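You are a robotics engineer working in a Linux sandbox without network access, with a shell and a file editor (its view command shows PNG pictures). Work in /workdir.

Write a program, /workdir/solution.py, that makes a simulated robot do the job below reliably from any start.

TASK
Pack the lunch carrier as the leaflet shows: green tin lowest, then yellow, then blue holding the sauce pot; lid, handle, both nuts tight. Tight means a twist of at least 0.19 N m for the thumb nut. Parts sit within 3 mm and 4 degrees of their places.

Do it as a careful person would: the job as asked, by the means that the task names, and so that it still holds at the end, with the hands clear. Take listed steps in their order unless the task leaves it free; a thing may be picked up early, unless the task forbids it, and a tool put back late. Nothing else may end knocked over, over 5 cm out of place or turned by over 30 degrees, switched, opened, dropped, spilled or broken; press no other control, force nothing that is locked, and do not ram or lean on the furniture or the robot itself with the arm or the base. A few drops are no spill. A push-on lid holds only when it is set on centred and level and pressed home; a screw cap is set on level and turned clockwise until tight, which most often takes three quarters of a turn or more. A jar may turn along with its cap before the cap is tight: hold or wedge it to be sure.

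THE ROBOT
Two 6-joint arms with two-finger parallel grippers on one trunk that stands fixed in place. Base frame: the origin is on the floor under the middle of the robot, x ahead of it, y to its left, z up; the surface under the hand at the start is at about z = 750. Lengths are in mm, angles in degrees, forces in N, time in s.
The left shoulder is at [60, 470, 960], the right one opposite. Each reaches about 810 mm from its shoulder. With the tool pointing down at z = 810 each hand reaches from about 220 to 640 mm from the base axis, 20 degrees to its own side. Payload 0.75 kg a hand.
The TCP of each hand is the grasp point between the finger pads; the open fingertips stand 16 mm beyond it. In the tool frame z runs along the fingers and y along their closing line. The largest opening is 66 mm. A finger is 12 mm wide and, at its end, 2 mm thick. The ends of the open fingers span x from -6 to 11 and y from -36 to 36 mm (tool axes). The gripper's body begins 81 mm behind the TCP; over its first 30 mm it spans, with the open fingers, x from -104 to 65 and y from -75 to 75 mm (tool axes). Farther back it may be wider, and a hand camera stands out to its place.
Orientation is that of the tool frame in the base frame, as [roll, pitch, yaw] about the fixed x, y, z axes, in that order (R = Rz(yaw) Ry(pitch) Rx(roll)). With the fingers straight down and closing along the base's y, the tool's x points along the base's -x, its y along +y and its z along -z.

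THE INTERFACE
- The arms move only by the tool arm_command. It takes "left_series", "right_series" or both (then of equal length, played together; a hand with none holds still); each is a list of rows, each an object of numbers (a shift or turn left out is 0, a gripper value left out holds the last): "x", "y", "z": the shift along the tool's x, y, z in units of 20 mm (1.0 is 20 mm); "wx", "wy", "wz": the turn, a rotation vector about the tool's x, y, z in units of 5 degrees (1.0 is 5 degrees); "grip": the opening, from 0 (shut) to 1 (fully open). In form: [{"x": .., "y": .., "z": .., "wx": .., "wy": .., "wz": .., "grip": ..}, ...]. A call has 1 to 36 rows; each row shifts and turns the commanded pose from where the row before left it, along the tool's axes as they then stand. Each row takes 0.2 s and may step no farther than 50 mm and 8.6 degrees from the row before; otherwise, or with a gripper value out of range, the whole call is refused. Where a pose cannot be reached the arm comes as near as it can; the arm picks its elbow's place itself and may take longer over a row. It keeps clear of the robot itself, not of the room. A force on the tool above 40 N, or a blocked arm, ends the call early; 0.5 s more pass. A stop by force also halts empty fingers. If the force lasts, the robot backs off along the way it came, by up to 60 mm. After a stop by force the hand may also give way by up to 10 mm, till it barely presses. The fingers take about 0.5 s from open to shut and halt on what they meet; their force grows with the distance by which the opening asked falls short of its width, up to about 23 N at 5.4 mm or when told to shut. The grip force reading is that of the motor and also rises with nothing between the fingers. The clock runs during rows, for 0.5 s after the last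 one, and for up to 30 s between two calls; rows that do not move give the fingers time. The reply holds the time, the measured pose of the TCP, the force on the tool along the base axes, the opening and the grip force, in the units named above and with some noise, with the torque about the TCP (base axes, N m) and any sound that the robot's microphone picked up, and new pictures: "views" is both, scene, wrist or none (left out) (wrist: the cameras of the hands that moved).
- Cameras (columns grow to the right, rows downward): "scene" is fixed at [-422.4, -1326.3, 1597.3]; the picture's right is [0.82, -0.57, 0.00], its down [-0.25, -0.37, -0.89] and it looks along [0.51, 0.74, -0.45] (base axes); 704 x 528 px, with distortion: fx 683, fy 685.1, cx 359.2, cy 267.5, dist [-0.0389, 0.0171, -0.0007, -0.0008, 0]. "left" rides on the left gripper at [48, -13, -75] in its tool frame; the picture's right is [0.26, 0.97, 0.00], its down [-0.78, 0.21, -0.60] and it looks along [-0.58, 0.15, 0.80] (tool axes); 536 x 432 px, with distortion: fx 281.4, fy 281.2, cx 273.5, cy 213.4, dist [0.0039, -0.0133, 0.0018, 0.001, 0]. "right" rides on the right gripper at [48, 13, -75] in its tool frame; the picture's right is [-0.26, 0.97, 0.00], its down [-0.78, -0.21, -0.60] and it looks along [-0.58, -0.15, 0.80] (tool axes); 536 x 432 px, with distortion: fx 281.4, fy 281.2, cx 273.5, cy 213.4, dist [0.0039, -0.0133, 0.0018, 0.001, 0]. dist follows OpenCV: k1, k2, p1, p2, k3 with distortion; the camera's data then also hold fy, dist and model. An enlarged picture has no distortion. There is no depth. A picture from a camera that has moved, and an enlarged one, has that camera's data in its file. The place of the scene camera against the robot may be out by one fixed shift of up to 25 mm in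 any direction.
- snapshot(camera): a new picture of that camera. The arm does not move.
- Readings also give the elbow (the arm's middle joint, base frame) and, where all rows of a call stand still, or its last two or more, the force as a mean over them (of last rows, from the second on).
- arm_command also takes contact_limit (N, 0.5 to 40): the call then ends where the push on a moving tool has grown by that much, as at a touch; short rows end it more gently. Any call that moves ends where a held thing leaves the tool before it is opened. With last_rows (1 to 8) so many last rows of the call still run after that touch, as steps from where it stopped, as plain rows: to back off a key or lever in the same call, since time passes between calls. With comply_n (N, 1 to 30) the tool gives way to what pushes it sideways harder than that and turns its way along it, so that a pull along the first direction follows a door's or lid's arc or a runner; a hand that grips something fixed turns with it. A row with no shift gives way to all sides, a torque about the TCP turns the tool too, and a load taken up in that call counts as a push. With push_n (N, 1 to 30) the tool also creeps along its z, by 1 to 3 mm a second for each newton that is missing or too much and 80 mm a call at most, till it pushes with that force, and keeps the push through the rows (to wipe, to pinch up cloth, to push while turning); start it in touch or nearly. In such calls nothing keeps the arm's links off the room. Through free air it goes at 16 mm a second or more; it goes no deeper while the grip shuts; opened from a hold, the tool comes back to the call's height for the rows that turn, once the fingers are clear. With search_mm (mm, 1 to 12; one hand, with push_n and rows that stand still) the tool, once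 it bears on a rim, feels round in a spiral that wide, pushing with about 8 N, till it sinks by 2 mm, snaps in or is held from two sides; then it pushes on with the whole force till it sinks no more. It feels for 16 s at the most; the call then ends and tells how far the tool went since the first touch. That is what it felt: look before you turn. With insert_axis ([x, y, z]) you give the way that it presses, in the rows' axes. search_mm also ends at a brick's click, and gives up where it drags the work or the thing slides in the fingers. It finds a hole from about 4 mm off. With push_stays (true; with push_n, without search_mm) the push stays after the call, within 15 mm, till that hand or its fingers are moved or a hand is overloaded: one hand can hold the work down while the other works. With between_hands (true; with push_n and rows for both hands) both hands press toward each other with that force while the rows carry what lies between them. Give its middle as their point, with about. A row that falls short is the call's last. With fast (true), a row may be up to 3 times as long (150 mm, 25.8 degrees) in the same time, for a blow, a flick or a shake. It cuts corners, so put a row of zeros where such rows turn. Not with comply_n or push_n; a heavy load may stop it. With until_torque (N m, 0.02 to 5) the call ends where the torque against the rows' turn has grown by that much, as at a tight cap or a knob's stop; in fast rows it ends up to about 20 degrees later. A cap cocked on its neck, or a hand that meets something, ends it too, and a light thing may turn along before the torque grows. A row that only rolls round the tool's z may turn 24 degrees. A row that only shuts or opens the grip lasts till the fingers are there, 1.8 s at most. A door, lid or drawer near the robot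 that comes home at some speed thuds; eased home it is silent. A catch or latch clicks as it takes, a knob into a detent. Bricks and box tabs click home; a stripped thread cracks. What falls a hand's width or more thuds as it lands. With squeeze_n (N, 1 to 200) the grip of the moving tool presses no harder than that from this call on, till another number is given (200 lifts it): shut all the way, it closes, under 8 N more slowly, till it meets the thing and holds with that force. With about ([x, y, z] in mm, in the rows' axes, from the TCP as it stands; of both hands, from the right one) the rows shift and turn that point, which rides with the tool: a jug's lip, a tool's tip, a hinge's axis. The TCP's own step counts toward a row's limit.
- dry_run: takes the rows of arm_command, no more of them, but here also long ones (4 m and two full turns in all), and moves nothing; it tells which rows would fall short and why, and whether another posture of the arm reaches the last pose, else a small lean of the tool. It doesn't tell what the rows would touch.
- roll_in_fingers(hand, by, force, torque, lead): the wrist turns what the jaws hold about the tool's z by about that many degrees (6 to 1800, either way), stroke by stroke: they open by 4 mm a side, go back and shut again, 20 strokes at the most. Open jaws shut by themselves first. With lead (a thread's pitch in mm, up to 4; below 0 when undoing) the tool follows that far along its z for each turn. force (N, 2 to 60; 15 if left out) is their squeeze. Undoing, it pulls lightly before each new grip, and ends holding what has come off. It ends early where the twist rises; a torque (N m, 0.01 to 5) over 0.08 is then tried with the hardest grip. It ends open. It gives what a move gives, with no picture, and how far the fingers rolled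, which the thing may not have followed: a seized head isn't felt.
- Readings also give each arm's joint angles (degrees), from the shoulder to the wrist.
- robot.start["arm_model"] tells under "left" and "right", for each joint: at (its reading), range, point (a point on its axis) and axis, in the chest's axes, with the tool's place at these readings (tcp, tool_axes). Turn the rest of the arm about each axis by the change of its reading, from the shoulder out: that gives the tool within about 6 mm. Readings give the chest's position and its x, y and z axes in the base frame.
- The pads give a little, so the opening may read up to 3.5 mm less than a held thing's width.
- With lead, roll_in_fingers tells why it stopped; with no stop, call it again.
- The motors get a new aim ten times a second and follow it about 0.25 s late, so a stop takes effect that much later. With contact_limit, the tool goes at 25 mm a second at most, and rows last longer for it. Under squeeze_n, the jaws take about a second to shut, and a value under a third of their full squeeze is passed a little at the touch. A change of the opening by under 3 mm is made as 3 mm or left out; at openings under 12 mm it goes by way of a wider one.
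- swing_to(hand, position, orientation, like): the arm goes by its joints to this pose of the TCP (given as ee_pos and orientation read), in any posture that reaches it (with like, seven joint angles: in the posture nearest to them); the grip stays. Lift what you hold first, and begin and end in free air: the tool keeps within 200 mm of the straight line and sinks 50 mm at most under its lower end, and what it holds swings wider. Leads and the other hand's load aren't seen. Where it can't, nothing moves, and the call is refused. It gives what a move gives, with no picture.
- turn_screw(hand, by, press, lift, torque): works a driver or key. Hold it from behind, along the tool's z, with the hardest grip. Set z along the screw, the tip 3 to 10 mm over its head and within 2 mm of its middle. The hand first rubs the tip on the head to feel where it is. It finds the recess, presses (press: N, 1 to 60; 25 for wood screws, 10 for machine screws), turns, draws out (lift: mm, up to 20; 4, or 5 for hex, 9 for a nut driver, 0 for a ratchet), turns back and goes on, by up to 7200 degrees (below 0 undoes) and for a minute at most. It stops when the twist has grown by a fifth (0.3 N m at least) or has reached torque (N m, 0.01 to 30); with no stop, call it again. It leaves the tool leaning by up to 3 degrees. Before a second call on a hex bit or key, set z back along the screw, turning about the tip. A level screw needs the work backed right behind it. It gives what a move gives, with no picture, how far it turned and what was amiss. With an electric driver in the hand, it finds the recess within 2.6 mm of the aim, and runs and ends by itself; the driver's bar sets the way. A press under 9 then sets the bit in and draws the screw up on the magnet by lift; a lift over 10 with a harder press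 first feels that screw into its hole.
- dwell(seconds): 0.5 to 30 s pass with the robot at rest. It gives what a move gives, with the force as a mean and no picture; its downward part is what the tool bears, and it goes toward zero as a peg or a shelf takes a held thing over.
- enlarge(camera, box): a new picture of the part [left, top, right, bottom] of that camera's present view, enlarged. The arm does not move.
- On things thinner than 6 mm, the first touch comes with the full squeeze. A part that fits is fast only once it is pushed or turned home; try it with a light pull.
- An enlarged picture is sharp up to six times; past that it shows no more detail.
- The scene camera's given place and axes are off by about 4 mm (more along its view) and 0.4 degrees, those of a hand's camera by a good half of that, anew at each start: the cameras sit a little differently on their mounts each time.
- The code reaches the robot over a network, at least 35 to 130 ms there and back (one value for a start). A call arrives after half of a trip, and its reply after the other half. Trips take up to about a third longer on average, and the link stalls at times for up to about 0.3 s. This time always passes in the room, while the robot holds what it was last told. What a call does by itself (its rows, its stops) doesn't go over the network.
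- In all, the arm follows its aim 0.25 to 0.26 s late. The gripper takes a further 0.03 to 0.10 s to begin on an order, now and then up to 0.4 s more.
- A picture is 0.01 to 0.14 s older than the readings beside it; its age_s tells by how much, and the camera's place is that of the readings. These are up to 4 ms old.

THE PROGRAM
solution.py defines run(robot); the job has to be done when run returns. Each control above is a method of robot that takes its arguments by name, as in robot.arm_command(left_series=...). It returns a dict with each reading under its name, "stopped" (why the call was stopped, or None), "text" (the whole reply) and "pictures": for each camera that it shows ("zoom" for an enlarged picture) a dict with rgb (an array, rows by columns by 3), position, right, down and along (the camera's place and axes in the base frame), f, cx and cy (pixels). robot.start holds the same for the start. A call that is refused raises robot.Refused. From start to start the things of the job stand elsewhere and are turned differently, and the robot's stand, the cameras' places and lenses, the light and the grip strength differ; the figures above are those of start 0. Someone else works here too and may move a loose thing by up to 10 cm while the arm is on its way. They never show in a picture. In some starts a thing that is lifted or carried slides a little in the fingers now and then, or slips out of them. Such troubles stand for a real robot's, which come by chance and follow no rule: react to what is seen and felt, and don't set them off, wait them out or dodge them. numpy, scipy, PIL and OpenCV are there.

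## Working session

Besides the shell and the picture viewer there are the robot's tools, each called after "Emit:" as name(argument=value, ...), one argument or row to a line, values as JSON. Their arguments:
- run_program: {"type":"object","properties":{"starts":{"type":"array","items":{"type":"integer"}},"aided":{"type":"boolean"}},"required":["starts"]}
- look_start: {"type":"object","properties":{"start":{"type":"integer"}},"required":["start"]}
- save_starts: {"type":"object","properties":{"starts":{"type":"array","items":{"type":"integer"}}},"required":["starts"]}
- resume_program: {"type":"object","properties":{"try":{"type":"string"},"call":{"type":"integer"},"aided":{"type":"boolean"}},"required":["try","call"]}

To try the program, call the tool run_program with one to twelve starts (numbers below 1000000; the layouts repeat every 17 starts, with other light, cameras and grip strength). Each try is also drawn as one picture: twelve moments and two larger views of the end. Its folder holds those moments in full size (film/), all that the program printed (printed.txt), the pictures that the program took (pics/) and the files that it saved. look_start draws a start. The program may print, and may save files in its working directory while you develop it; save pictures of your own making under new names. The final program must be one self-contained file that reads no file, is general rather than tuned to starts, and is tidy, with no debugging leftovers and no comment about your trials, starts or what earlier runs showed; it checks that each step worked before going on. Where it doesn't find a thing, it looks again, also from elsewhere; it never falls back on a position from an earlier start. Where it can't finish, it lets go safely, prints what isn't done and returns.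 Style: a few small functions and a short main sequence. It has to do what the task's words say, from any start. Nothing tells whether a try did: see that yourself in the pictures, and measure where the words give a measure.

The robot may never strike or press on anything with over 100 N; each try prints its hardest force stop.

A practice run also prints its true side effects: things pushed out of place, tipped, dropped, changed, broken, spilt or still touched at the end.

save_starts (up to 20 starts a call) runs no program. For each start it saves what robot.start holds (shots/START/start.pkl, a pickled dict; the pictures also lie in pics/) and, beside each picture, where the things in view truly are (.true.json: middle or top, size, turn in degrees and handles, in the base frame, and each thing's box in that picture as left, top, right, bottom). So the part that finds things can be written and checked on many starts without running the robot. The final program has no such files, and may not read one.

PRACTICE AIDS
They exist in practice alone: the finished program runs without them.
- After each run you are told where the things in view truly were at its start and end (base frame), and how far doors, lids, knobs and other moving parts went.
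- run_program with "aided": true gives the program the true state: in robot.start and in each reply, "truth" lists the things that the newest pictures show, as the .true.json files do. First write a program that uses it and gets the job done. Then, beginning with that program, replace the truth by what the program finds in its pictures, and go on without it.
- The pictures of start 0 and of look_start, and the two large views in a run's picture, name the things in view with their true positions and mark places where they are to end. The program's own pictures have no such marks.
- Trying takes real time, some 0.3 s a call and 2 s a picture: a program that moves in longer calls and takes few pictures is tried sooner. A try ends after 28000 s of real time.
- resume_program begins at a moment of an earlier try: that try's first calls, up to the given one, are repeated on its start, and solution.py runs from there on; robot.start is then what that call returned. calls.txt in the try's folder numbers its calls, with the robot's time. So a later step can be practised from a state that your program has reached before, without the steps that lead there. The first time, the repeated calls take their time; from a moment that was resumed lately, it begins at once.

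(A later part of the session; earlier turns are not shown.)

```bash
cd /workdir; cat src/e_*.py src/f_*.py src/g_*.py
```

```text
# ------------------------------------------------------------------------------ pictures

FAIR, CERTAIN = 0.5, 0.64  # share of its edges that shows a thing where it is expected, or anywhere
Fit = namedtuple("Fit", "T spread share count")


def camera_pose(picture):
    T = pose(picture["position"])
    u, _, v = np.linalg.svd(np.c_[picture["right"], picture["down"], picture["along"]])
    T[:3, :3] = u @ v
    return T


def sample(image, pixels):
    return cv2.remap(image, pixels.astype(np.float32), None, cv2.INTER_LINEAR)


def slopes_of(rgb, blur):
    image = cv2.GaussianBlur(16 * np.sqrt(rgb.astype(np.float32) + 8), (0, 0), blur)
    return [cv2.Sobel(image, -1, dx, 1 - dx, scale=blur / 3.2) for dx in (1, 0)]


def grain_of(rgb, blur):
    """The direction of edges as a doubled angle, of a length up to 1 for clear edges."""
    gx, gy = slopes_of(rgb, blur)
    grain = np.dstack([(gx * gx - gy * gy).sum(2), (2 * gx * gy).sum(2)])
    return grain / (norm(grain, axis=2, keepdims=True) + 15 ** 2)


def doubled(directions):
    x, y = directions.T
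    return np.c_[x * x - y * y, 2 * x * y]


def balance(normals):
    """Weights about 1 by which all directions count alike, lest one long edge pass for a shape."""
    weights = (normals @ inv(normals.T @ normals + np.eye(2)) * normals).sum(1)
    return weights / weights.mean()


def stencil(pixels, values):
    """A template to slide over an image of two channels, and where its corner lies."""
    pixels = np.round(pixels).astype(int)
    x, y = (pixels - pixels.min(0)).T
    template = np.zeros((y.max() + 1, x.max() + 1, 2), np.float32)
    np.add.at(template, (y, x), values / len(x))
    return template, pixels.min(0)


class View:
    """An undistorted picture, where it was taken, and the bodies that may be in the way."""

    def __init__(self, picture, where, bodies):
        self.rgb, self.where, self.bodies = picture["rgb"], where, bodies
        self.f, self.centre = picture["f"], np.array([picture["cx"], picture["cy"]])
        self.size, self.T = np.array(self.rgb.shape[1::-1]), where()
        self.slopes = {blur: slopes_of(self.rgb, blur) for blur in (1, 1.6)}

    def project(self, points):
        local = apply(inv(self.T), points)
        return self.centre + self.f * local[..., :2] / np.maximum(local[..., 2:], 1)

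    def ray(self, pixel):
        return self.T[:3, :3] @ np.r_[pixel - self.centre, self.f]

    def shows(self, points, own=()):
        pixels = self.project(points)
        inside = ((pixels > 3) & (pixels < self.size - 4)).all(1)
        return inside & in_sight(points, self.T[:3, 3], self.bodies, own)

    def outline(self, shape, T, seen=None):
        """The edge points of a shape that show, their pixels and their normals there."""
        points, directions = shape.edges(apply(inv(T), self.T[:3, 3]))
        seen = self.shows(apply(T, points), [(shape, T)]) if seen is None else seen
        if seen.sum() < 30:
            raise Trouble("out of sight")
        pixels = self.project(apply(T, points[seen]))
        along = unit(self.project(apply(T, (points + directions / 10)[seen])) - pixels)
        return seen, points[seen], pixels, along[:, ::-1] * (-1, 1)

    def match(self, pixels, normals, reach):
        """How far along each normal the nearest clear edge lies, and how sure that is."""
        steps = np.arange(-reach - 1, reach + 1.1, 0.5)
        across = pixels[:, None] + steps[:, None] * normals[:, None]
        gx, gy = (sample(g, across) for g in self.slopes[1 if reach < 5 else 1.6])
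        nx, ny = normals[:, None, :1], normals[:, None, 1:]
        slope, askew = norm(gx * nx + gy * ny, axis=2), norm(gy * nx - gx * ny, axis=2)
        before, here, after = slope[:, :-2], slope[:, 1:-1], slope[:, 2:]
        sure = (here >= before) & (here > after) & (here > 7) & (here > 1.8 * askew[:, 1:-1])
        sure = sure * here / (here + 25)
        best = range(len(pixels)), (sure * np.exp(-(1.5 * steps[1:-1] / reach) ** 2)).argmax(1)
        bend = np.minimum((before - 2 * here + after)[best], -1e-6)
        fine = np.clip((before - after)[best] / bend, -1, 1) / 4
        return steps[best[1] + 1] + fine, sure[best]

    def search(self, shape, poses, reach):
        """Slide each pose over the picture by up to reach (mm); the best fitting come first."""
        def slid(T):
            _, _, pixels, normals = self.outline(shape, T)
            template, (x, y) = stencil(pixels / 2, doubled(normals) * balance(normals)[:, None])
            rows, columns = np.add(template.shape[:2], 2 * reach)
            scores = cv2.matchTemplate(grain[y:y + rows, x:x + columns], template, cv2.TM_CCORR)
            _, score, _, best = cv2.minMaxLoc(scores)
            old, new = pixels.mean(0), pixels.mean(0) + 2 * np.subtract(best, reach)
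            return score, swung(T, self.ray(old), self.ray(new), eye)

        eye = self.T[:3, 3]
        reach = int(reach * self.f / norm(poses[0][:3, 3] - eye) / 2) + 1
        grain = np.pad(grain_of(cv2.pyrDown(self.rgb), 1.2), [(reach,) * 2] * 2 + [(0, 0)])
        return [T for _, T in sorted(attempts(slid, poses), key=lambda item: -item[0])]

    def fit(self, shape, start):
        """Draw a pose onto the edges in the picture.

        The share of edges found is marked down if they leave some direction of the pose open.
        """
        T, seen, prior = start, None, np.diag(np.repeat([30.0, 8.0], 3) ** -2)
        for turn, reach in enumerate((10, 8, 6, 4, 3, 3, 2, 2)):
            seen, points, pixels, normals = self.outline(shape, T, seen if turn % 3 else None)
            miss, sure = self.match(pixels, normals, reach)
            local = inv(self.T) @ T
            pull = np.c_[self.f * normals, ((self.centre - pixels) * normals).sum(1)]
            pull = pull / apply(local, points)[:, 2:] @ local[:3, :3]
            J, step = np.c_[pull, np.radians(np.cross(points, pull))], np.zeros(6)
            for width in (0.6, 0.6, 0.3, 0.3, 0.3):
                weight = sure * (2 / reach / (1 + ((miss - J @ step) / reach / width) ** 2)) ** 2
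                spread = inv(J.T * weight @ J + prior)
                step = spread @ (J.T * weight @ miss + prior @ six(inv(T) @ start))
            T = nudged(T, step)
        found = (sure > 0) & (abs(miss - J @ step) < 1)
        worst = eigvalsh(J.T * found @ J + 10 * prior, J.T @ J + 10 * prior)[0]
        return Fit(T, spread, min(found.mean(), 0.41 + 0.75 * worst), len(miss))

    def find(self, shape, poses, reach, tries, least):
        """The best fit near any of the poses, if at least that share of its edges is found."""
        def merit(fit):
            return (fit.share - 0.4) * fit.count

        starts, fits = self.search(shape, poses, reach)[:tries] + poses[:1], []
        for _ in range(2):
            fits = sorted([*fits, *attempts(lambda T: self.fit(shape, T), starts)], key=merit)[-1:]
            starts = [fit.T for fit in fits]
        return next((fit for fit in fits if fit.share > least), None)

    def misfit(self, thing, fit):
        """How far the guess of a thing's pose is from a fit in this picture, in standard errors."""
        depth = np.r_[0.18 / thing.shape.size * apply(inv(fit.T), self.T[:3, 3]), 0, 0, 0]
        spread = 2 * fit.spread + np.outer(depth, depth) + np.diag(np.repeat([0.1, 0.15], 3) ** 2)
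        scale, seen = inv(np.linalg.cholesky(spread)), inv(fit.T) @ self.T
        camera, where = self.where, thing.where
        return (lambda: scale @ six(seen @ inv(camera()) @ where())), (camera @ where).index


def in_sight(points, eye, bodies, own=()):
    """Which points no body hides from the eye; own bodies are those they lie on."""
    clear, middle = np.ones(len(points), bool), points.mean(0)
    size, ray = norm(points - middle, axis=1).max(), middle - eye
    for grow, group in ((-0.25, own), (1.5, bodies)):
        for shape, T in group:
            off = apply(T, shape.middle) - eye
            if norm(off - ray * np.clip(off @ ray / (ray @ ray), 0, 1)) < size + shape.size:
                clear &= ~shape.hides(apply(inv(T), points), apply(inv(T), eye), grow)
    return clear


def share_in_view(camera, subject, bodies, own=()):
    """How much of the edges of a subject (shape and pose) a hand's camera would see."""
    (shape, T), eye = subject, camera[:3, 3]
    points = apply(T, shape.edges(apply(inv(T), eye))[0][::5])
    x, y, z = apply(inv(camera), points).T
    return np.mean((abs(x) < 0.85 * z) & (abs(y) < 0.7 * z) & in_sight(points, eye, bodies, own))


# ---------------------------------------------------------------- the workplace as a whole

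CLEAR = 18  # kept from everything on the way
SPARE = 4  # kept from other things by the fingers at work
LIFT = 50  # from where the hand takes a last look and comes straight down
REST = np.array([5, -12, 100, 0, 75, 0])


class Lost(Trouble):
    """A thing is not where it should be."""

    def __init__(self, thing):
        super().__init__(f"lost the {thing.name}")
        self.thing = thing


class Thing:
    def __init__(self, name, shape, hue=None):
        self.name, self.shape, self.hue = name, shape, hue
        self.local, self.holder, self.flat, self.sights = None, None, False, 0
        self.turned = 0  # of a nut, down its thread

    @property
    def where(self):
        return self.holder.where @ self.local if self.holder else self.local


class World:
    def __init__(self, robot):
        self.robot, self.belief, self.dice = robot, Belief(), np.random.default_rng(0)
        self.arms = left, right = [Arm(robot, side, self.belief) for side in ("left", "right")]
        left.other, right.other = right, left
        self.board, self.frame = Thing("board", BOARD), Thing("frame", FRAME)
        self.parts = [Thing("green tin", TIN, 135), Thing("yellow tin", TIN, 45),
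                      Thing("blue tin", TIN, 215), Thing("sauce pot", POT, 0), Thing("lid", LID),
                      Thing("handle", HANDLE), Thing("nut", NUT, 42), Thing("nut", NUT, 42)]
        self.things, self.site, self.setbacks = [self.frame, *self.parts], None, 0

    def put(self, thing, T, holder=None, doubt=(15,) * 6):
        """From now on the thing is about at T, and rides with its holder."""
        thing.local = self.belief.near(inv(holder.where()) @ T if holder else T, doubt)
        thing.holder, thing.flat, thing.sights = holder, False, 0

    def missing(self, shape=None):
        return [t for t in self.things if not t.local and shape in (None, t.shape)]

    def loose(self):
        return [thing for thing in self.things if thing.local and not thing.holder]

    def stacked(self):
        return [thing for thing in self.parts if isinstance(thing.holder, Thing)]

    def base(self, part):
        """What a part is fitted to."""
        return self.parts[2] if part.shape is POT else self.frame

    def hollow(self, thing):
        """What does not hide a thing, though it may be all round it."""
        return [self.base(thing)] if thing and thing.shape is POT else []

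    @contextmanager
    def imagining(self, gone):
        """Plan for a while as if some things were not there."""
        things, self.things = self.things, [t for t in self.things if t not in gone]
        try:
            yield
        finally:
            self.things = things

    def nearer_arm(self, point):
        return min(self.arms, key=lambda arm: norm(apply(arm.seat(), arm.shoulder) - point))

    def board_pose(self):
        return self.board.where() if self.board.local else pose((440, 0, BOARD_TOP))

    def bodies(self, *without):
        """The shapes and poses of all things and arms but the given ones."""
        known = [t for t in self.things if t.local and t not in without]
        arms = [arm.bodies(arm.q, arm.width)[:2] for arm in self.arms if arm not in without]
        return sum(arms, [(thing.shape, thing.where()) for thing in known])

    def cloud(self, *without):
        skins = [apply(T, shape.skin) for shape, T in self.bodies(*without)]
        return np.vstack([np.zeros((0, 3)), *skins])

    def clearance(self, bodies, cloud, fingertips=True):
        """How far bodies are from a cloud, the table, the trunk and what is behind the board."""
        points = np.vstack([apply(T, shape.skin) for shape, T in bodies])
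        points = points[fingertips | (norm(points - bodies[0][1][:3, 3], axis=1) > 45)]
        x, y, z = apply(inv(self.board_pose()), points).T
        behind = x - BOARD_HALF[0] - 0.4 * z
        leaflet = np.max([abs(y) - 200, 20 - behind, z - 250], axis=0)
        trunk = np.maximum(points[:, 0] - 205, points[:, 2] - 835)
        room = np.min([z, leaflet, 100 - behind, trunk])
        return min(room, *(shape.gap(T, cloud) for shape, T in bodies))


def sweep(arm, start, end):
    """Joint angles from one posture to another that keep what the hand holds upright."""
    count = int(abs((end - start) / [3, 3, 4, 6, 6, 6]).max()) + 1
    path = list(np.linspace(start, end, count + 1)[1:])
    if arm.load:
        ups = np.linspace(arm.links(start)[5][2, :3], arm.links(end)[5][2, :3], count + 1)[1:]
        for i, up in enumerate(ups):
            *_, wrist, tool = arm.links(path[i])
            path[i] = arm.solve(swung(tool, tool[:3, :3] @ up, Z, wrist[:3, 3]))
    return path


def lifted(arm, q, height):
    """The posture with the hand higher, and drawn in where the arm is too short for that."""
    T = raised(arm.links(q)[5], height)
    wrist = T[:3, 3] - HAND * T[:3, 2] - arm.shoulder
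    T = pose(-unit(wrist) * max(0, norm(wrist) - 602)) @ T
    return np.clip(arm.solve(T), LOWEST, HIGHEST) if height else q


def ways(world, arm, goal):
    """Ever longer lists of postures to go by: rising, crossing over and coming down."""
    for middle in ([], [REST]):
        for height in (0, 90, 130, 170, 220, 280, 340, 400)[4 if world.missing() else 0:]:
            up, down = (lifted(arm, q, max(0, BOARD_TOP + height - arm.links(q)[5][2, 3]))
                        for q in (arm.goal, goal))
            if not (middle and arm.load):
                yield [arm.goal, up, *middle, down, goal]


def route(world, arm, goal):
    """The first clear way to a posture, or else the clearest that will do, or None.

    Right above its two ends, a way may be as narrow as it is at those ends.
    """
    cloud = world.cloud(arm, arm.load)

    def gap(q):
        bodies = arm.bodies(q, arm.width)
        return world.clearance(bodies, cloud), apply(bodies[0][1], [60 * X, -60 * X])[:, :2]

    def margin(q):
        room, place = gap(q)
        return room - min(CLEAR, *(r - 2 + abs(place - p).max() / 6 for r, p in ends))

    ends, best, least = [gap(arm.goal), gap(goal)], None, -6
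    for stops in ways(world, arm, goal) if ends[1][0] > least else []:
        path = [q for a, b in zip(stops, stops[1:]) for q in [*sweep(arm, a, b), b] if a is not b]
        smooth = abs(np.diff([arm.goal, *path], axis=0)).max() < 25
        if smooth and abs(np.clip(path, LOWEST, HIGHEST) - path).max() < 2:
            margins = list(takewhile(lambda m: m > least, map(margin, path)))
            if len(margins) == len(path):
                best, least = path, min(margins)
        if least > 0:
            break
    return best


def travel(world, arm, goal):
    path = route(world, arm, goal)
    if path is None:
        raise Trouble(f"no clear way for the {arm.side} arm")
    arm.follow(path)


def park(world, arm):
    """Take an arm out of the way, after the other one if that bars its own way."""
    if abs(arm.goal - REST).max() > 3:
        path = route(world, arm, REST)
        if path:
            return arm.follow(path)
        travel(world, arm.other, REST)
        travel(world, arm, REST)


# ------------------------------------------------------------------------------- looking


def face(world, arm, centre, subjects, heights, distances, merit=lambda q, eye: 0):
    """Bring a hand's camera to where it sees much of the subjects (thing and pose) at a centre.

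    heights is the range of angles above the table; merit may favour some postures or places.
    """
    cloud, bodies = world.cloud(arm), world.bodies(arm, *(thing for thing, _ in subjects))
    cloud = np.r_[cloud, cloud[cloud[:, 2] > BOARD_TOP + 200] - 120 * Z]  # a hand may come down
    subjects, choices = [(thing.shape, T) for thing, T in subjects], []
    low, high = np.transpose([(0, 360), heights, (0, 360), distances])
    for bearing, height, roll, distance in world.dice.uniform(low, high, (3000, 4)):
        camera = pose(centre, bearing * Z) @ pose(turn=(90 + height) * Y)
        camera = camera @ pose(-distance * Z, roll * Z)
        q = arm.joints(camera @ inv(arm.gaze))
        if q is None or q[2] < 32 or q[4] < 25 or world.clearance(arm.bodies(q, OPEN), cloud) < 40:
            continue
        others = bodies + arm.bodies(q, OPEN)[:1]
        shows = sum(np.log(share_in_view(camera, s, others, subjects) + 0.01) for s in subjects)
        choices.append((shows + merit(q, camera[:3, 3]) - abs(q - arm.goal).max() / 500, q))
        if len(choices) == 70:
            break
    for _, q in sorted(choices, key=lambda choice: -choice[0])[:8]:
        path = route(world, arm, q)
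        if path:
            arm.follow(path + [q])
            return arm.grip(OPEN)
    raise Trouble(f"the {arm.side} hand finds no place to look from")


def snap(world, arm, thing=None, T=None, margin=0):
    """A picture from a hand: the whole view, or enlarged on the thing if it were at T."""
    lens = world.robot.start["pictures"][arm.side]
    size = np.array(lens["rgb"].shape[1::-1])
    corner, zoom = np.zeros(2), 1
    if thing:
        local = apply(inv(arm.where() @ arm.mount) @ T, thing.shape.skin)
        scale = lens["f"] / np.maximum(local[:, 2:], 30)
        pixels = np.clip((lens["cx"], lens["cy"]) + scale * local[:, :2], 0, size)
        zoom = np.clip((size / (np.ptp(pixels, axis=0) + 2 * margin * scale.mean())).min(), 1, 6)
        corner = np.clip((pixels.min(0) + pixels.max(0) - size / zoom) / 2, 0, size - size / zoom)
    box = np.round([*corner, *(corner + size / zoom)]).tolist()
    picture = world.robot.enlarge(camera=arm.side, box=box)["pictures"]["zoom"]
    return View(picture, arm.camera(picture), world.bodies(thing, *world.hollow(thing)))


def note(world, arm, thing, view, fit):
    """Take in a sighting, as of a thing that has moved if it does not agree with those before."""
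    if not (thing.local and world.belief.accept(*view.misfit(thing, fit))):
        world.put(thing, fit.T, thing.holder)
        world.belief.accept(*view.misfit(thing, fit))
    if not thing.holder and not thing.flat:
        where = thing.where
        thing.flat = world.belief.accept(
            lambda: (where()[2, [0, 1, 3]] - (0, 0, BOARD_TOP)) / (0.001, 0.001, 0.15),
            where.index, surprise=25)
    thing.sights += 1
    arm.sights += 1
    return True


def look(world, arm, thing, reach=12):
    """Look for a thing within some mm of where it should be; tells whether it was seen."""
    T, shape = thing.where(), thing.shape
    turns = 5 * np.array([0 * Z, X, -X, Y, -Y] + [Z, -Z] * (not shape.small))
    poses = [T @ pose(shape.middle, turn) @ pose(-shape.middle) for turn in turns]
    view = snap(world, arm, thing, T, reach)
    fit = view.find(shape, [*poses, righted(shape, T)], reach, 2, FAIR)
    return bool(fit) and note(world, arm, thing, view, fit)


def measure(world, arm, part):
    """Look at a part and its base anew from two sides at least, until the sightings agree."""
    def apart(_, eye):
        side = unit((eye - centre) * (1, 1, 0))
        shut_in = arm.sign * side[1] > -0.3  # behind the other arm
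        return 2.5 * min([0.85] + [norm(np.cross(side, s)) for s in sides[-2:]]) - 20 * shut_in

    things, centre, sides = [part, world.base(part)], apply(part.where(), part.shape.middle), []
    heights = (42, 65) if world.hollow(part) else (20, 55)
    world.put(part, part.where(), part.holder)
    world.put(world.frame, world.frame.where())
    world.base(part).sights = 0
    if part is arm.other.load and part.shape.small:
        look(world, arm.other, part)
    for _ in range(6):
        subjects = [(thing, thing.where()) for thing in things]
        face(world, arm, centre - 20 * Z, subjects, heights, (240, 360), apart)
        sides.append(unit(((arm.where() @ arm.gaze)[:3, 3] - centre) * (1, 1, 0)))
        if all([look(world, arm, t) for t in things]) and all(t.sights > 1 for t in things):
            return
        arm.other.check_load()
    for thing in things:
        if thing.sights < 2:
            raise Lost(thing)


def review(world, things):
    """See that things still lie where they were."""
    things = sorted(things, key=lambda thing: thing.where()[1, 3])
    while things:
        group = [t for t in things if t.where()[1, 3] - things[0].where()[1, 3] < 200]
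        things, centre = things[len(group):], np.mean([t.where()[:3, 3] for t in group], 0)
        arm = world.nearer_arm(centre)
        park(world, arm.other)
        for _ in range(2):
            if group:
                face(world, arm, centre, [(t, t.where()) for t in group], (50, 90), (340, 430))
                group = [thing for thing in group if not look(world, arm, thing)]
        if group:
            raise Lost(group[0])
```

```bash
cd /workdir; cat src/h_*.py src/i_*.py
```

```text
# ------------------------------------------------------------------------------- finding

MAP_CORNER, MAP_SIZE, MAP_STEP = np.array([130, -680]), (680, 320), 2
SEEN_FROM_ABOVE = {
    TIN: (Shape().circle(51, 42), None), LID: (Shape().circle(52, 8), None),
    FRAME: (Shape().circle(56, 5), None),
    HANDLE: (Shape().slab(oblong(-79, 79, 10), 6, 8).circle(4, 8, 68).circle(4, 8, -68), None),
    POT: (Shape().circle(18, 21), -25), NUT: (Shape().circle(13, 10), 50),
}


def top_view(view, height):
    """The picture as a map of the plane at that height over the board; blank where not seen."""
    y, x = np.indices(MAP_SIZE) * MAP_STEP + MAP_CORNER[::-1, None, None]
    view.T = view.where()
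    pixels = view.project(np.dstack([x, y, np.full(MAP_SIZE, BOARD_TOP + height)]))
    inside = ((pixels > 0) & (pixels < view.size - 1)).all(2, keepdims=True)
    return np.where(inside, sample(view.rgb, pixels), np.nan)


def slide(image, points, values):
    """The mean agreement of a map with values at points, for each place of their origin."""
    template, corner = stencil(points / MAP_STEP, values)
    edges = [(-c, c + n - 1) for c, n in zip(corner[::-1], template.shape)]
    image = np.pad(np.nan_to_num(image).astype(np.float32), [*edges, (0, 0)])
    return cv2.matchTemplate(image, template, cv2.TM_CCORR)


def yellow_oblong(images):
    """The pose at which the board's outline best borders on less yellow surroundings."""
    rises = np.array([np.dstack(slopes_of(image, 3)) for image in images])
    rises /= norm(rises, axis=3, keepdims=True) + 30
    rises = np.nansum(rises, 0) / (np.isfinite(rises).sum(0) + 0.5)
    fits = []
    for yaw in np.arange(-15, 15.1, 0.75):
        turn = pose(turn=yaw * Z)
        points, inward = apply(turn, BOARD.skin), apply(turn, np.cross(Z, BOARD.wires[:, 3:6]))
        _, score, _, place = cv2.minMaxLoc(slide(rises, points[:, :2], inward[:, :2]))
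        fits.append((score, yaw, place))
    _, yaw, place = max(fits)
    return pose((*(MAP_CORNER + np.multiply(place, MAP_STEP)), BOARD_TOP), yaw * Z)


def find_board(views):
    """A second pass leaves out what is much duller than the board, such as the table's edge."""
    images = [np.maximum(top_view(view, 0) @ (0, 1, -0.8), 0) for view in views]
    x, y = ((yellow_oblong(images)[:2, 3] - MAP_CORNER) / MAP_STEP).astype(int)
    middles = [np.r_[0, i[max(y - 150, 0):y + 150, max(x - 40, 0):x + 40].flat] for i in images]
    return yellow_oblong([np.maximum(i, 0.65 * np.nanmedian(m)) for i, m in zip(images, middles)])


def tint(rgb):
    """Hue as the angle of a complex number, and strength of colour as its length."""
    return rgb @ np.exp(2j * np.pi / 3 * np.arange(3)) / (rgb.max(-1) + 20)


def hunches(view, shape):
    """Places in a picture that look like the shape from above, the likeliest first."""
    outline, hue = SEEN_FROM_ABOVE[shape]
    image = top_view(view, outline.skin[0, 2])
    grain, scores = grain_of(image, 1.2), 0
    for yaw in range(0, 180, 5 if shape is HANDLE else 180):
        turn = pose(turn=yaw * Z)[:2, :2].T
        normals = -doubled(outline.wires[:, 3:5] @ turn)
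        scores = np.maximum(scores, slide(grain, outline.wires[:, :2] @ turn, normals))
    colour = tint(cv2.GaussianBlur(np.nan_to_num(image), (0, 0), 3))
    if shape is not TIN:
        like = 0.5 - abs(colour) if hue is None else np.real(colour * np.exp(-1j * np.radians(hue)))
        scores = scores * np.clip(0.4 + 2 * like, 0, 1)
    peaks = np.argwhere((scores == cv2.dilate(scores, np.ones((21, 21)))) & (scores > 0.25))
    return [(scores[y, x], np.r_[MAP_CORNER + MAP_STEP * np.array([x, y]), BOARD_TOP])
            for y, x in sorted(peaks, key=lambda peak: -scores[tuple(peak)])]


def attitudes(shape, place):
    """The ways in which a thing may lie at a place."""
    if shape not in (NUT, POT):
        return [pose(place, yaw * Z) for yaw in range(0, 180, 4)]
    turns = [0 * X, 180 * X, *np.vstack([ring(tilt, 0, count=16) for tilt in (20, 38, 55, 90)])]
    return [pose(place + shape.middle, turn) @ pose(-shape.middle) for turn in turns]


def hue_fits(view, thing, T):
    """Whether the thing's paint has its colour: on the lugs and wall of a tin, else all over."""
    if thing.hue is None:
        return True
    points = np.r_[ring(9, 14), ring(13, 9)] if thing.shape is NUT else ring(12, 23)
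    if thing.shape is TIN:
        points = np.r_[ring(7.5, 35, ROD_X), ring(7.5, 35, -ROD_X), ring(52, 15), ring(52, 30)]
    points = apply(T, points)
    colours = tint(sample(view.rgb, view.project(points)[None])[0].astype(float))
    colour = colours[view.shows(points, [(thing.shape, T)])].sum()
    return abs(np.angle(colour * np.exp(-1j * np.radians(thing.hue)), deg=True)) < 30


def identify(world, arm, wanted, place):
    """Look closely at a place for one of the wanted things, all of one shape."""
    shape = wanted[0].shape
    view = snap(world, arm, wanted[0], pose(place), 20)
    fit = view.find(shape, attitudes(shape, place), 20, 8, CERTAIN)
    doubt = 10 + 250 / shape.size + 20 / (1 + arm.sights)
    if fit and abs(apply(fit.T, shape.skin)[:, 2].min() - (BOARD_TOP + TABLE_TOP) / 2) < doubt:
        for thing in wanted:
            if hue_fits(view, thing, fit.T):
                return note(world, arm, thing, view, fit)
    return False


def scan(world, arm, centre, shapes):
    """Look down on a part of the table for missing things of these shapes."""
    face(world, arm, centre, [(world.board, world.board_pose())], (65, 90), (370, 430))
    view = snap(world, arm)
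    check_some(world, arm, 1)
    for shape in shapes:
        view.bodies, tries = world.bodies(), 0
        for score, place in hunches(view, shape) if world.missing(shape) else []:
            beside = abs(apply(inv(world.board_pose()), place)[:2]) - BOARD_HALF
            near = norm(place - centre) < 330 and (beside.max() < 70 or not world.board.local)
            likely = score > (0.3 if shape in (NUT, POT) else 0.45) + 0.03 * tries
            shows = view.shows(place + ring(shape.size / 2, 8)).mean() > 0.8
            if world.missing(shape) and near and likely and shows and tries < 3:
                identify(world, arm, world.missing(shape), place)
                tries += 1
    return view


def search(world, around=None):
    """Scan the board, from ever new places, until all things are found."""
    first = 0 if around is None else apply(inv(world.board_pose()), around)[1]
    for along in [first, *sorted((-330, -120, 120, 330), key=lambda y: abs(y - first))] * 3:
        if not world.missing():
            return
        centre = apply(world.board_pose(), (0, along, 0))
        arm = world.nearer_arm(centre)
        park(world, arm.other)
        scan(world, arm, centre, SEEN_FROM_ABOVE)
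    if world.missing():
        names = ", ".join(thing.name for thing in world.missing())
        for thing in world.loose():
            if world.missing(thing.shape):  # it may have been taken for the missing one
                thing.local = None
        raise Trouble("cannot find: " + names)


def check_some(world, arm, count):
    """Look at some of the large known things in view, to learn how the camera truly stands."""
    camera = arm.where() @ arm.gaze
    ranked = []
    for thing in world.things:
        if thing.local and not thing.shape.small:
            subject = thing.shape, thing.where()
            share = share_in_view(camera, subject, world.bodies(thing))
            ranked.append((share - norm(camera[:3, 3] - subject[1][:3, 3]) / 1500, thing))
    for rank, thing in sorted(ranked, key=lambda item: -item[0])[:count]:
        if rank > 0.45:
            look(world, arm, thing, 12 + 40 / (1 + arm.sights / 3))


def calibrate(world, arm):
    """Look at the things from postures as unlike as can be."""
    large = [thing for thing in world.things if thing.shape in (TIN, LID, FRAME)]
    near = sorted(large, key=lambda thing: norm(thing.where()[:3, 3] - arm.shoulder))[:3]
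    visited = [arm.goal]
    for thing in near + near[1::-1]:
        T = thing.where()
        face(world, arm, apply(T, thing.shape.middle), [(thing, T)], (30, 85), (200, 330),
             lambda q, _: min(norm((q - p) / [60, 60, 80, 60, 50, 120]) for p in visited))
        visited.append(arm.goal)
        check_some(world, arm, 2)
    park(world, arm)


def survey(world):
    """Find the board and all things, and learn the errors of both arms."""
    views = []
    for arm in world.arms:
        park(world, arm)
        arm.realign()
    for arm in world.arms:
        for y in (340, 110):
            centre = apply(world.board_pose(), (0, -y * arm.sign, 0))
            views.append(scan(world, arm, centre, (TIN, FRAME, LID)))
        park(world, arm)
    world.put(world.board, find_board(views))
    search(world)
    for arm in world.arms:
        park(world, arm.other)
        calibrate(world, arm)
    world.put(world.board, find_board(views))
    first, second = world.parts[6:]
    if first.where()[1, 3] > second.where()[1, 3]:
        first.__dict__, second.__dict__ = second.__dict__, first.__dict__
    return True


# ------------------------------------------------------------------------------ planning

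ROD_REACH = 556  # from a shoulder, with the hand upright over the end of a rod
BARRED = 100  # a cost that rules a choice out
Hold = namedtuple("Hold", "arm grasp worth place roll", defaults=(0, None, None))


@lru_cache(None)
def grasps(shape, leans=(0, 15, 30, 44)):
    """Tool poses in a thing's own frame, the most upright ones first."""
    if shape is TIN:
        bearings = [b for b in range(0, 360, 15) if 40 < b % 180 < 140]
        holds = [pose(turn=b * Z) @ pose((51, 0, 35), 90 * Z) for b in bearings]
    elif shape is FRAME:
        holds = [pose((x, 0, 125), yaw * Z) for x in (ROD_X, -ROD_X) for yaw in (90, 70, 110)]
    elif shape is LID:
        holds = [pose((x, 0, z), yaw * Z) for z, yaw in ((14.5, 0), (20, 90)) for x in (66, -66)]
    elif shape is HANDLE:
        holds = [pose(39.5 * Z, sideways * X) @ pose(-3.5 * Z) for sideways in (0, 30, -30)]
    else:
        holds = [pose((11 if shape is NUT else 20) * Z, yaw * Z) for yaw in range(0, 180, 15)]
    return [hold @ pose(turn=flip * Z) @ pose(turn=turn * Y) @ inv(pose(PAD, 180 * X))
            for lean in leans for turn, hold, flip in product({lean, -lean}, holds, (0, 180))]


def opening_for(shape):
    return GRIP_WIDTH[shape] + {NUT: 9, POT: 14}.get(shape, 20)


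def room_for(world, arm, shape, tool, height, cloud):
    """The room (mm) left to a hand that comes straight down from a height to a pose."""
    hand, room = hand_shape(round(opening_for(shape))), 12
    for h in np.linspace(height, 0, 2 + int(height / 60)):
        q = arm.joints(raised(tool, h))
        if q is None or room < SPARE:
            return 0
        bodies = [(hand, raised(tool, h)), (FOREARM, arm.links(q)[2])]
        stretch = (UPPER + FORE) * (1 - np.cos(np.radians(q[2] - BEND) / 2)) / 3
        room = min(room, stretch, world.clearance(bodies, cloud, False), *q - LOWEST, *HIGHEST - q)
    return room


def all_holds(world, thing):
    """The lid and the handle are held best with the fingers closing straight across them.

    After setbacks, other holds than the best get their chance.
    """
    askew, whim = 20 * (thing.shape in (LID, HANDLE)), max(0, world.setbacks - 1) / 3
    return [Hold(arm, grasp, askew * (abs(grasp[1, 1]) - 1) + whim * world.dice.normal())
            for arm in world.arms for grasp in grasps(thing.shape)]


def usable(world, thing, holds, places, height=LIFT, spare=SPARE):
    """Those of the holds that serve with the thing at any of the places, the best first."""
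    cloud, found = world.cloud(thing, *world.arms), []
    for (arm, grasp, worth, _, old_roll), T in product(holds, places):
        room = room_for(world, arm, thing.shape, T @ grasp, height, cloud)
        if room >= spare:
            roll = arm.solve(T @ grasp)[5]
            twist = 0 if old_roll is None else abs(roll - old_roll)
            worth -= 40 / room + angle(grasp[:3, 2], -Z) / 15 + (twist / 110) ** 2
            found.append(Hold(arm, grasp, worth, T, roll))
    return sorted(found, key=lambda hold: -hold.worth)


def standing(thing):
    """The pose by which to take a thing.

    A small round one that leans rights itself when it is set down.  One that lies on its side has
    to be turned most of the way, and one that is upside down is first laid on its side.
    """
    T = thing.where()
    tilt = angle(T[:3, 2], Z)
    if thing.shape.small and tilt > 135:
        T = swung(T, T[:3, 2], -Z - X / 50, apply(T, thing.shape.middle))
    return righted(thing.shape, T, thing.shape.small * (60 if tilt < 60 else 30 if tilt < 135 else 95))


def takes(world, thing):
    """The holds by which a thing can be taken from where it lies, the best first.

    The fingers close across the lean of a small thing, best with the camera seeing its top.
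    """
    T, holds = standing(thing), []
    lean = (inv(T) @ thing.where())[:2, 2] * thing.shape.small
    for arm, grasp, worth, *_ in all_holds(world, thing):
        eye = unit(raised(grasp @ arm.mount, LIFT)[:3, 3])
        if abs(grasp[:2, 1] @ lean) < 0.14:
            holds.append(Hold(arm, grasp, worth + 4 * eye[:2] @ lean))
    return usable(world, thing, holds, [T])


def footprint(shape, poses):
    """The centres and radii of circles that cover the shape at each of the poses."""
    along = np.array([0] if shape.small else [0, -66, -44, -22, 22, 44, 66])
    radii = np.where(along == 0, max(shape.skin[:, 1].max(), 15), 15)
    return poses[..., None, :2, 3] + along[:, None] * poses[..., None, :2, 0], radii


def overlap(shape, poses, other, T):
    """At which poses a shape would be too near another for the fingers."""
    (a, radii), (b, other_radii) = footprint(shape, poses), footprint(other, T)
    gaps = norm(a[..., None, :] - b, axis=-1) - radii[:, None] - other_radii
    return gaps.min((-1, -2)) < 18


@lru_cache(None)
def board_grid(shape):
    yaws = range(0, 360, 360 if shape.small else 15)
    grid = product(range(-88, 89, 8), range(-400, 401, 16), yaws)
    poses = np.array([pose((x, y, 0), yaw * Z) for x, y, yaw in grid])
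    centres, radii = footprint(shape, poses)
    return poses[(abs(centres) + 0.6 * radii[:, None] < BOARD_HALF - (8, 25)).all((1, 2))]


def turns_of(shape, T):
    """A round thing may be set down turned any way."""
    return [T @ pose(turn=yaw * Z) for yaw in range(0, 360, 30 if shape.small else 360)]


def spots(world, thing):
    """Poses for a thing all over the board, and how many other things are in the way of each."""
    poses = world.board_pose() @ board_grid(thing.shape)
    if thing is not world.frame:
        poses = poses[~overlap(thing.shape, poses, FRAME, world.frame.where())]
    others = world.bodies(thing, *world.arms, *world.stacked())
    return poses, sum(overlap(thing.shape, poses, *other) for other in others)


def in_the_way(world, thing, T):
    others = [other for other in world.loose() if other is not thing]
    return [other for other in others if overlap(thing.shape, T, other.shape, other.where())]


def reach(arm, poses):
    return norm(poses[..., :2, 3] - apply(arm.seat(), arm.shoulder)[:2], axis=-1)


def strain(holds, poses):
    """A cost for how far an arm must lean or stretch to hold a thing at each of the poses."""
    costs = np.full(len(poses), np.inf)
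    for arm, grasp, *_ in holds:
        wrists = poses[:, :3] @ grasp @ (0, 0, -HAND, 1) + LIFT * Z
        span = norm(wrists - apply(arm.seat(), arm.shoulder), axis=1)
        cost = angle(grasp[:3, 2], -Z) / 40 + np.maximum(span - 560, 0) / 60 + BARRED * (span > 592)
        costs = np.minimum(costs, cost)
    return costs


def detour(thing, poses):
    """A cost for how far a thing has to be carried and turned."""
    T = thing.where()
    turn = 1 - poses[:, :3, 0] @ T[:3, 0]
    return norm(poses[:, :3, 3] - T[:3, 3], axis=1) / 400 + turn / 2


def cheapest(poses, costs):
    """Poses by rising cost, leaving out those very like one given before."""
    costs = np.array(costs, float)
    while costs.min() < BARRED:
        T = poses[costs.argmin()]
        yield T
        costs[norm(apply(T, 60 * X) - poses[:, :3] @ (60, 0, 0, 1), axis=1) < 22] += 0.5
        costs[(poses == T).all((1, 2))] = np.inf


def moves(world, thing, cost, suits=lambda T: True):
    """Holds that move a thing to spots that suit, cheapest first, each with what lies there."""
    holds = takes(world, thing)
    poses, crowd = spots(world, thing)
    for T in islice(cheapest(poses, cost(poses, crowd) + detour(thing, poses) + strain(holds, poses)), 60):
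        blockers, turns = in_the_way(world, thing, T), turns_of(thing.shape, T)
        some = holds[::len(holds) * len(turns) // 500 + 1]
        with world.imagining(blockers):
            found = suits(T) and usable(world, thing, some, turns)
        if found:
            yield found[0], blockers


def rods_in_reach(world, poses, spare):
    ends = [poses @ pose(x * X) for x in (ROD_X, -ROD_X)]
    nearer = np.min([[reach(arm, T) for T in ends] for arm in world.arms], 0)
    return nearer.max(0) < ROD_REACH - spare
```

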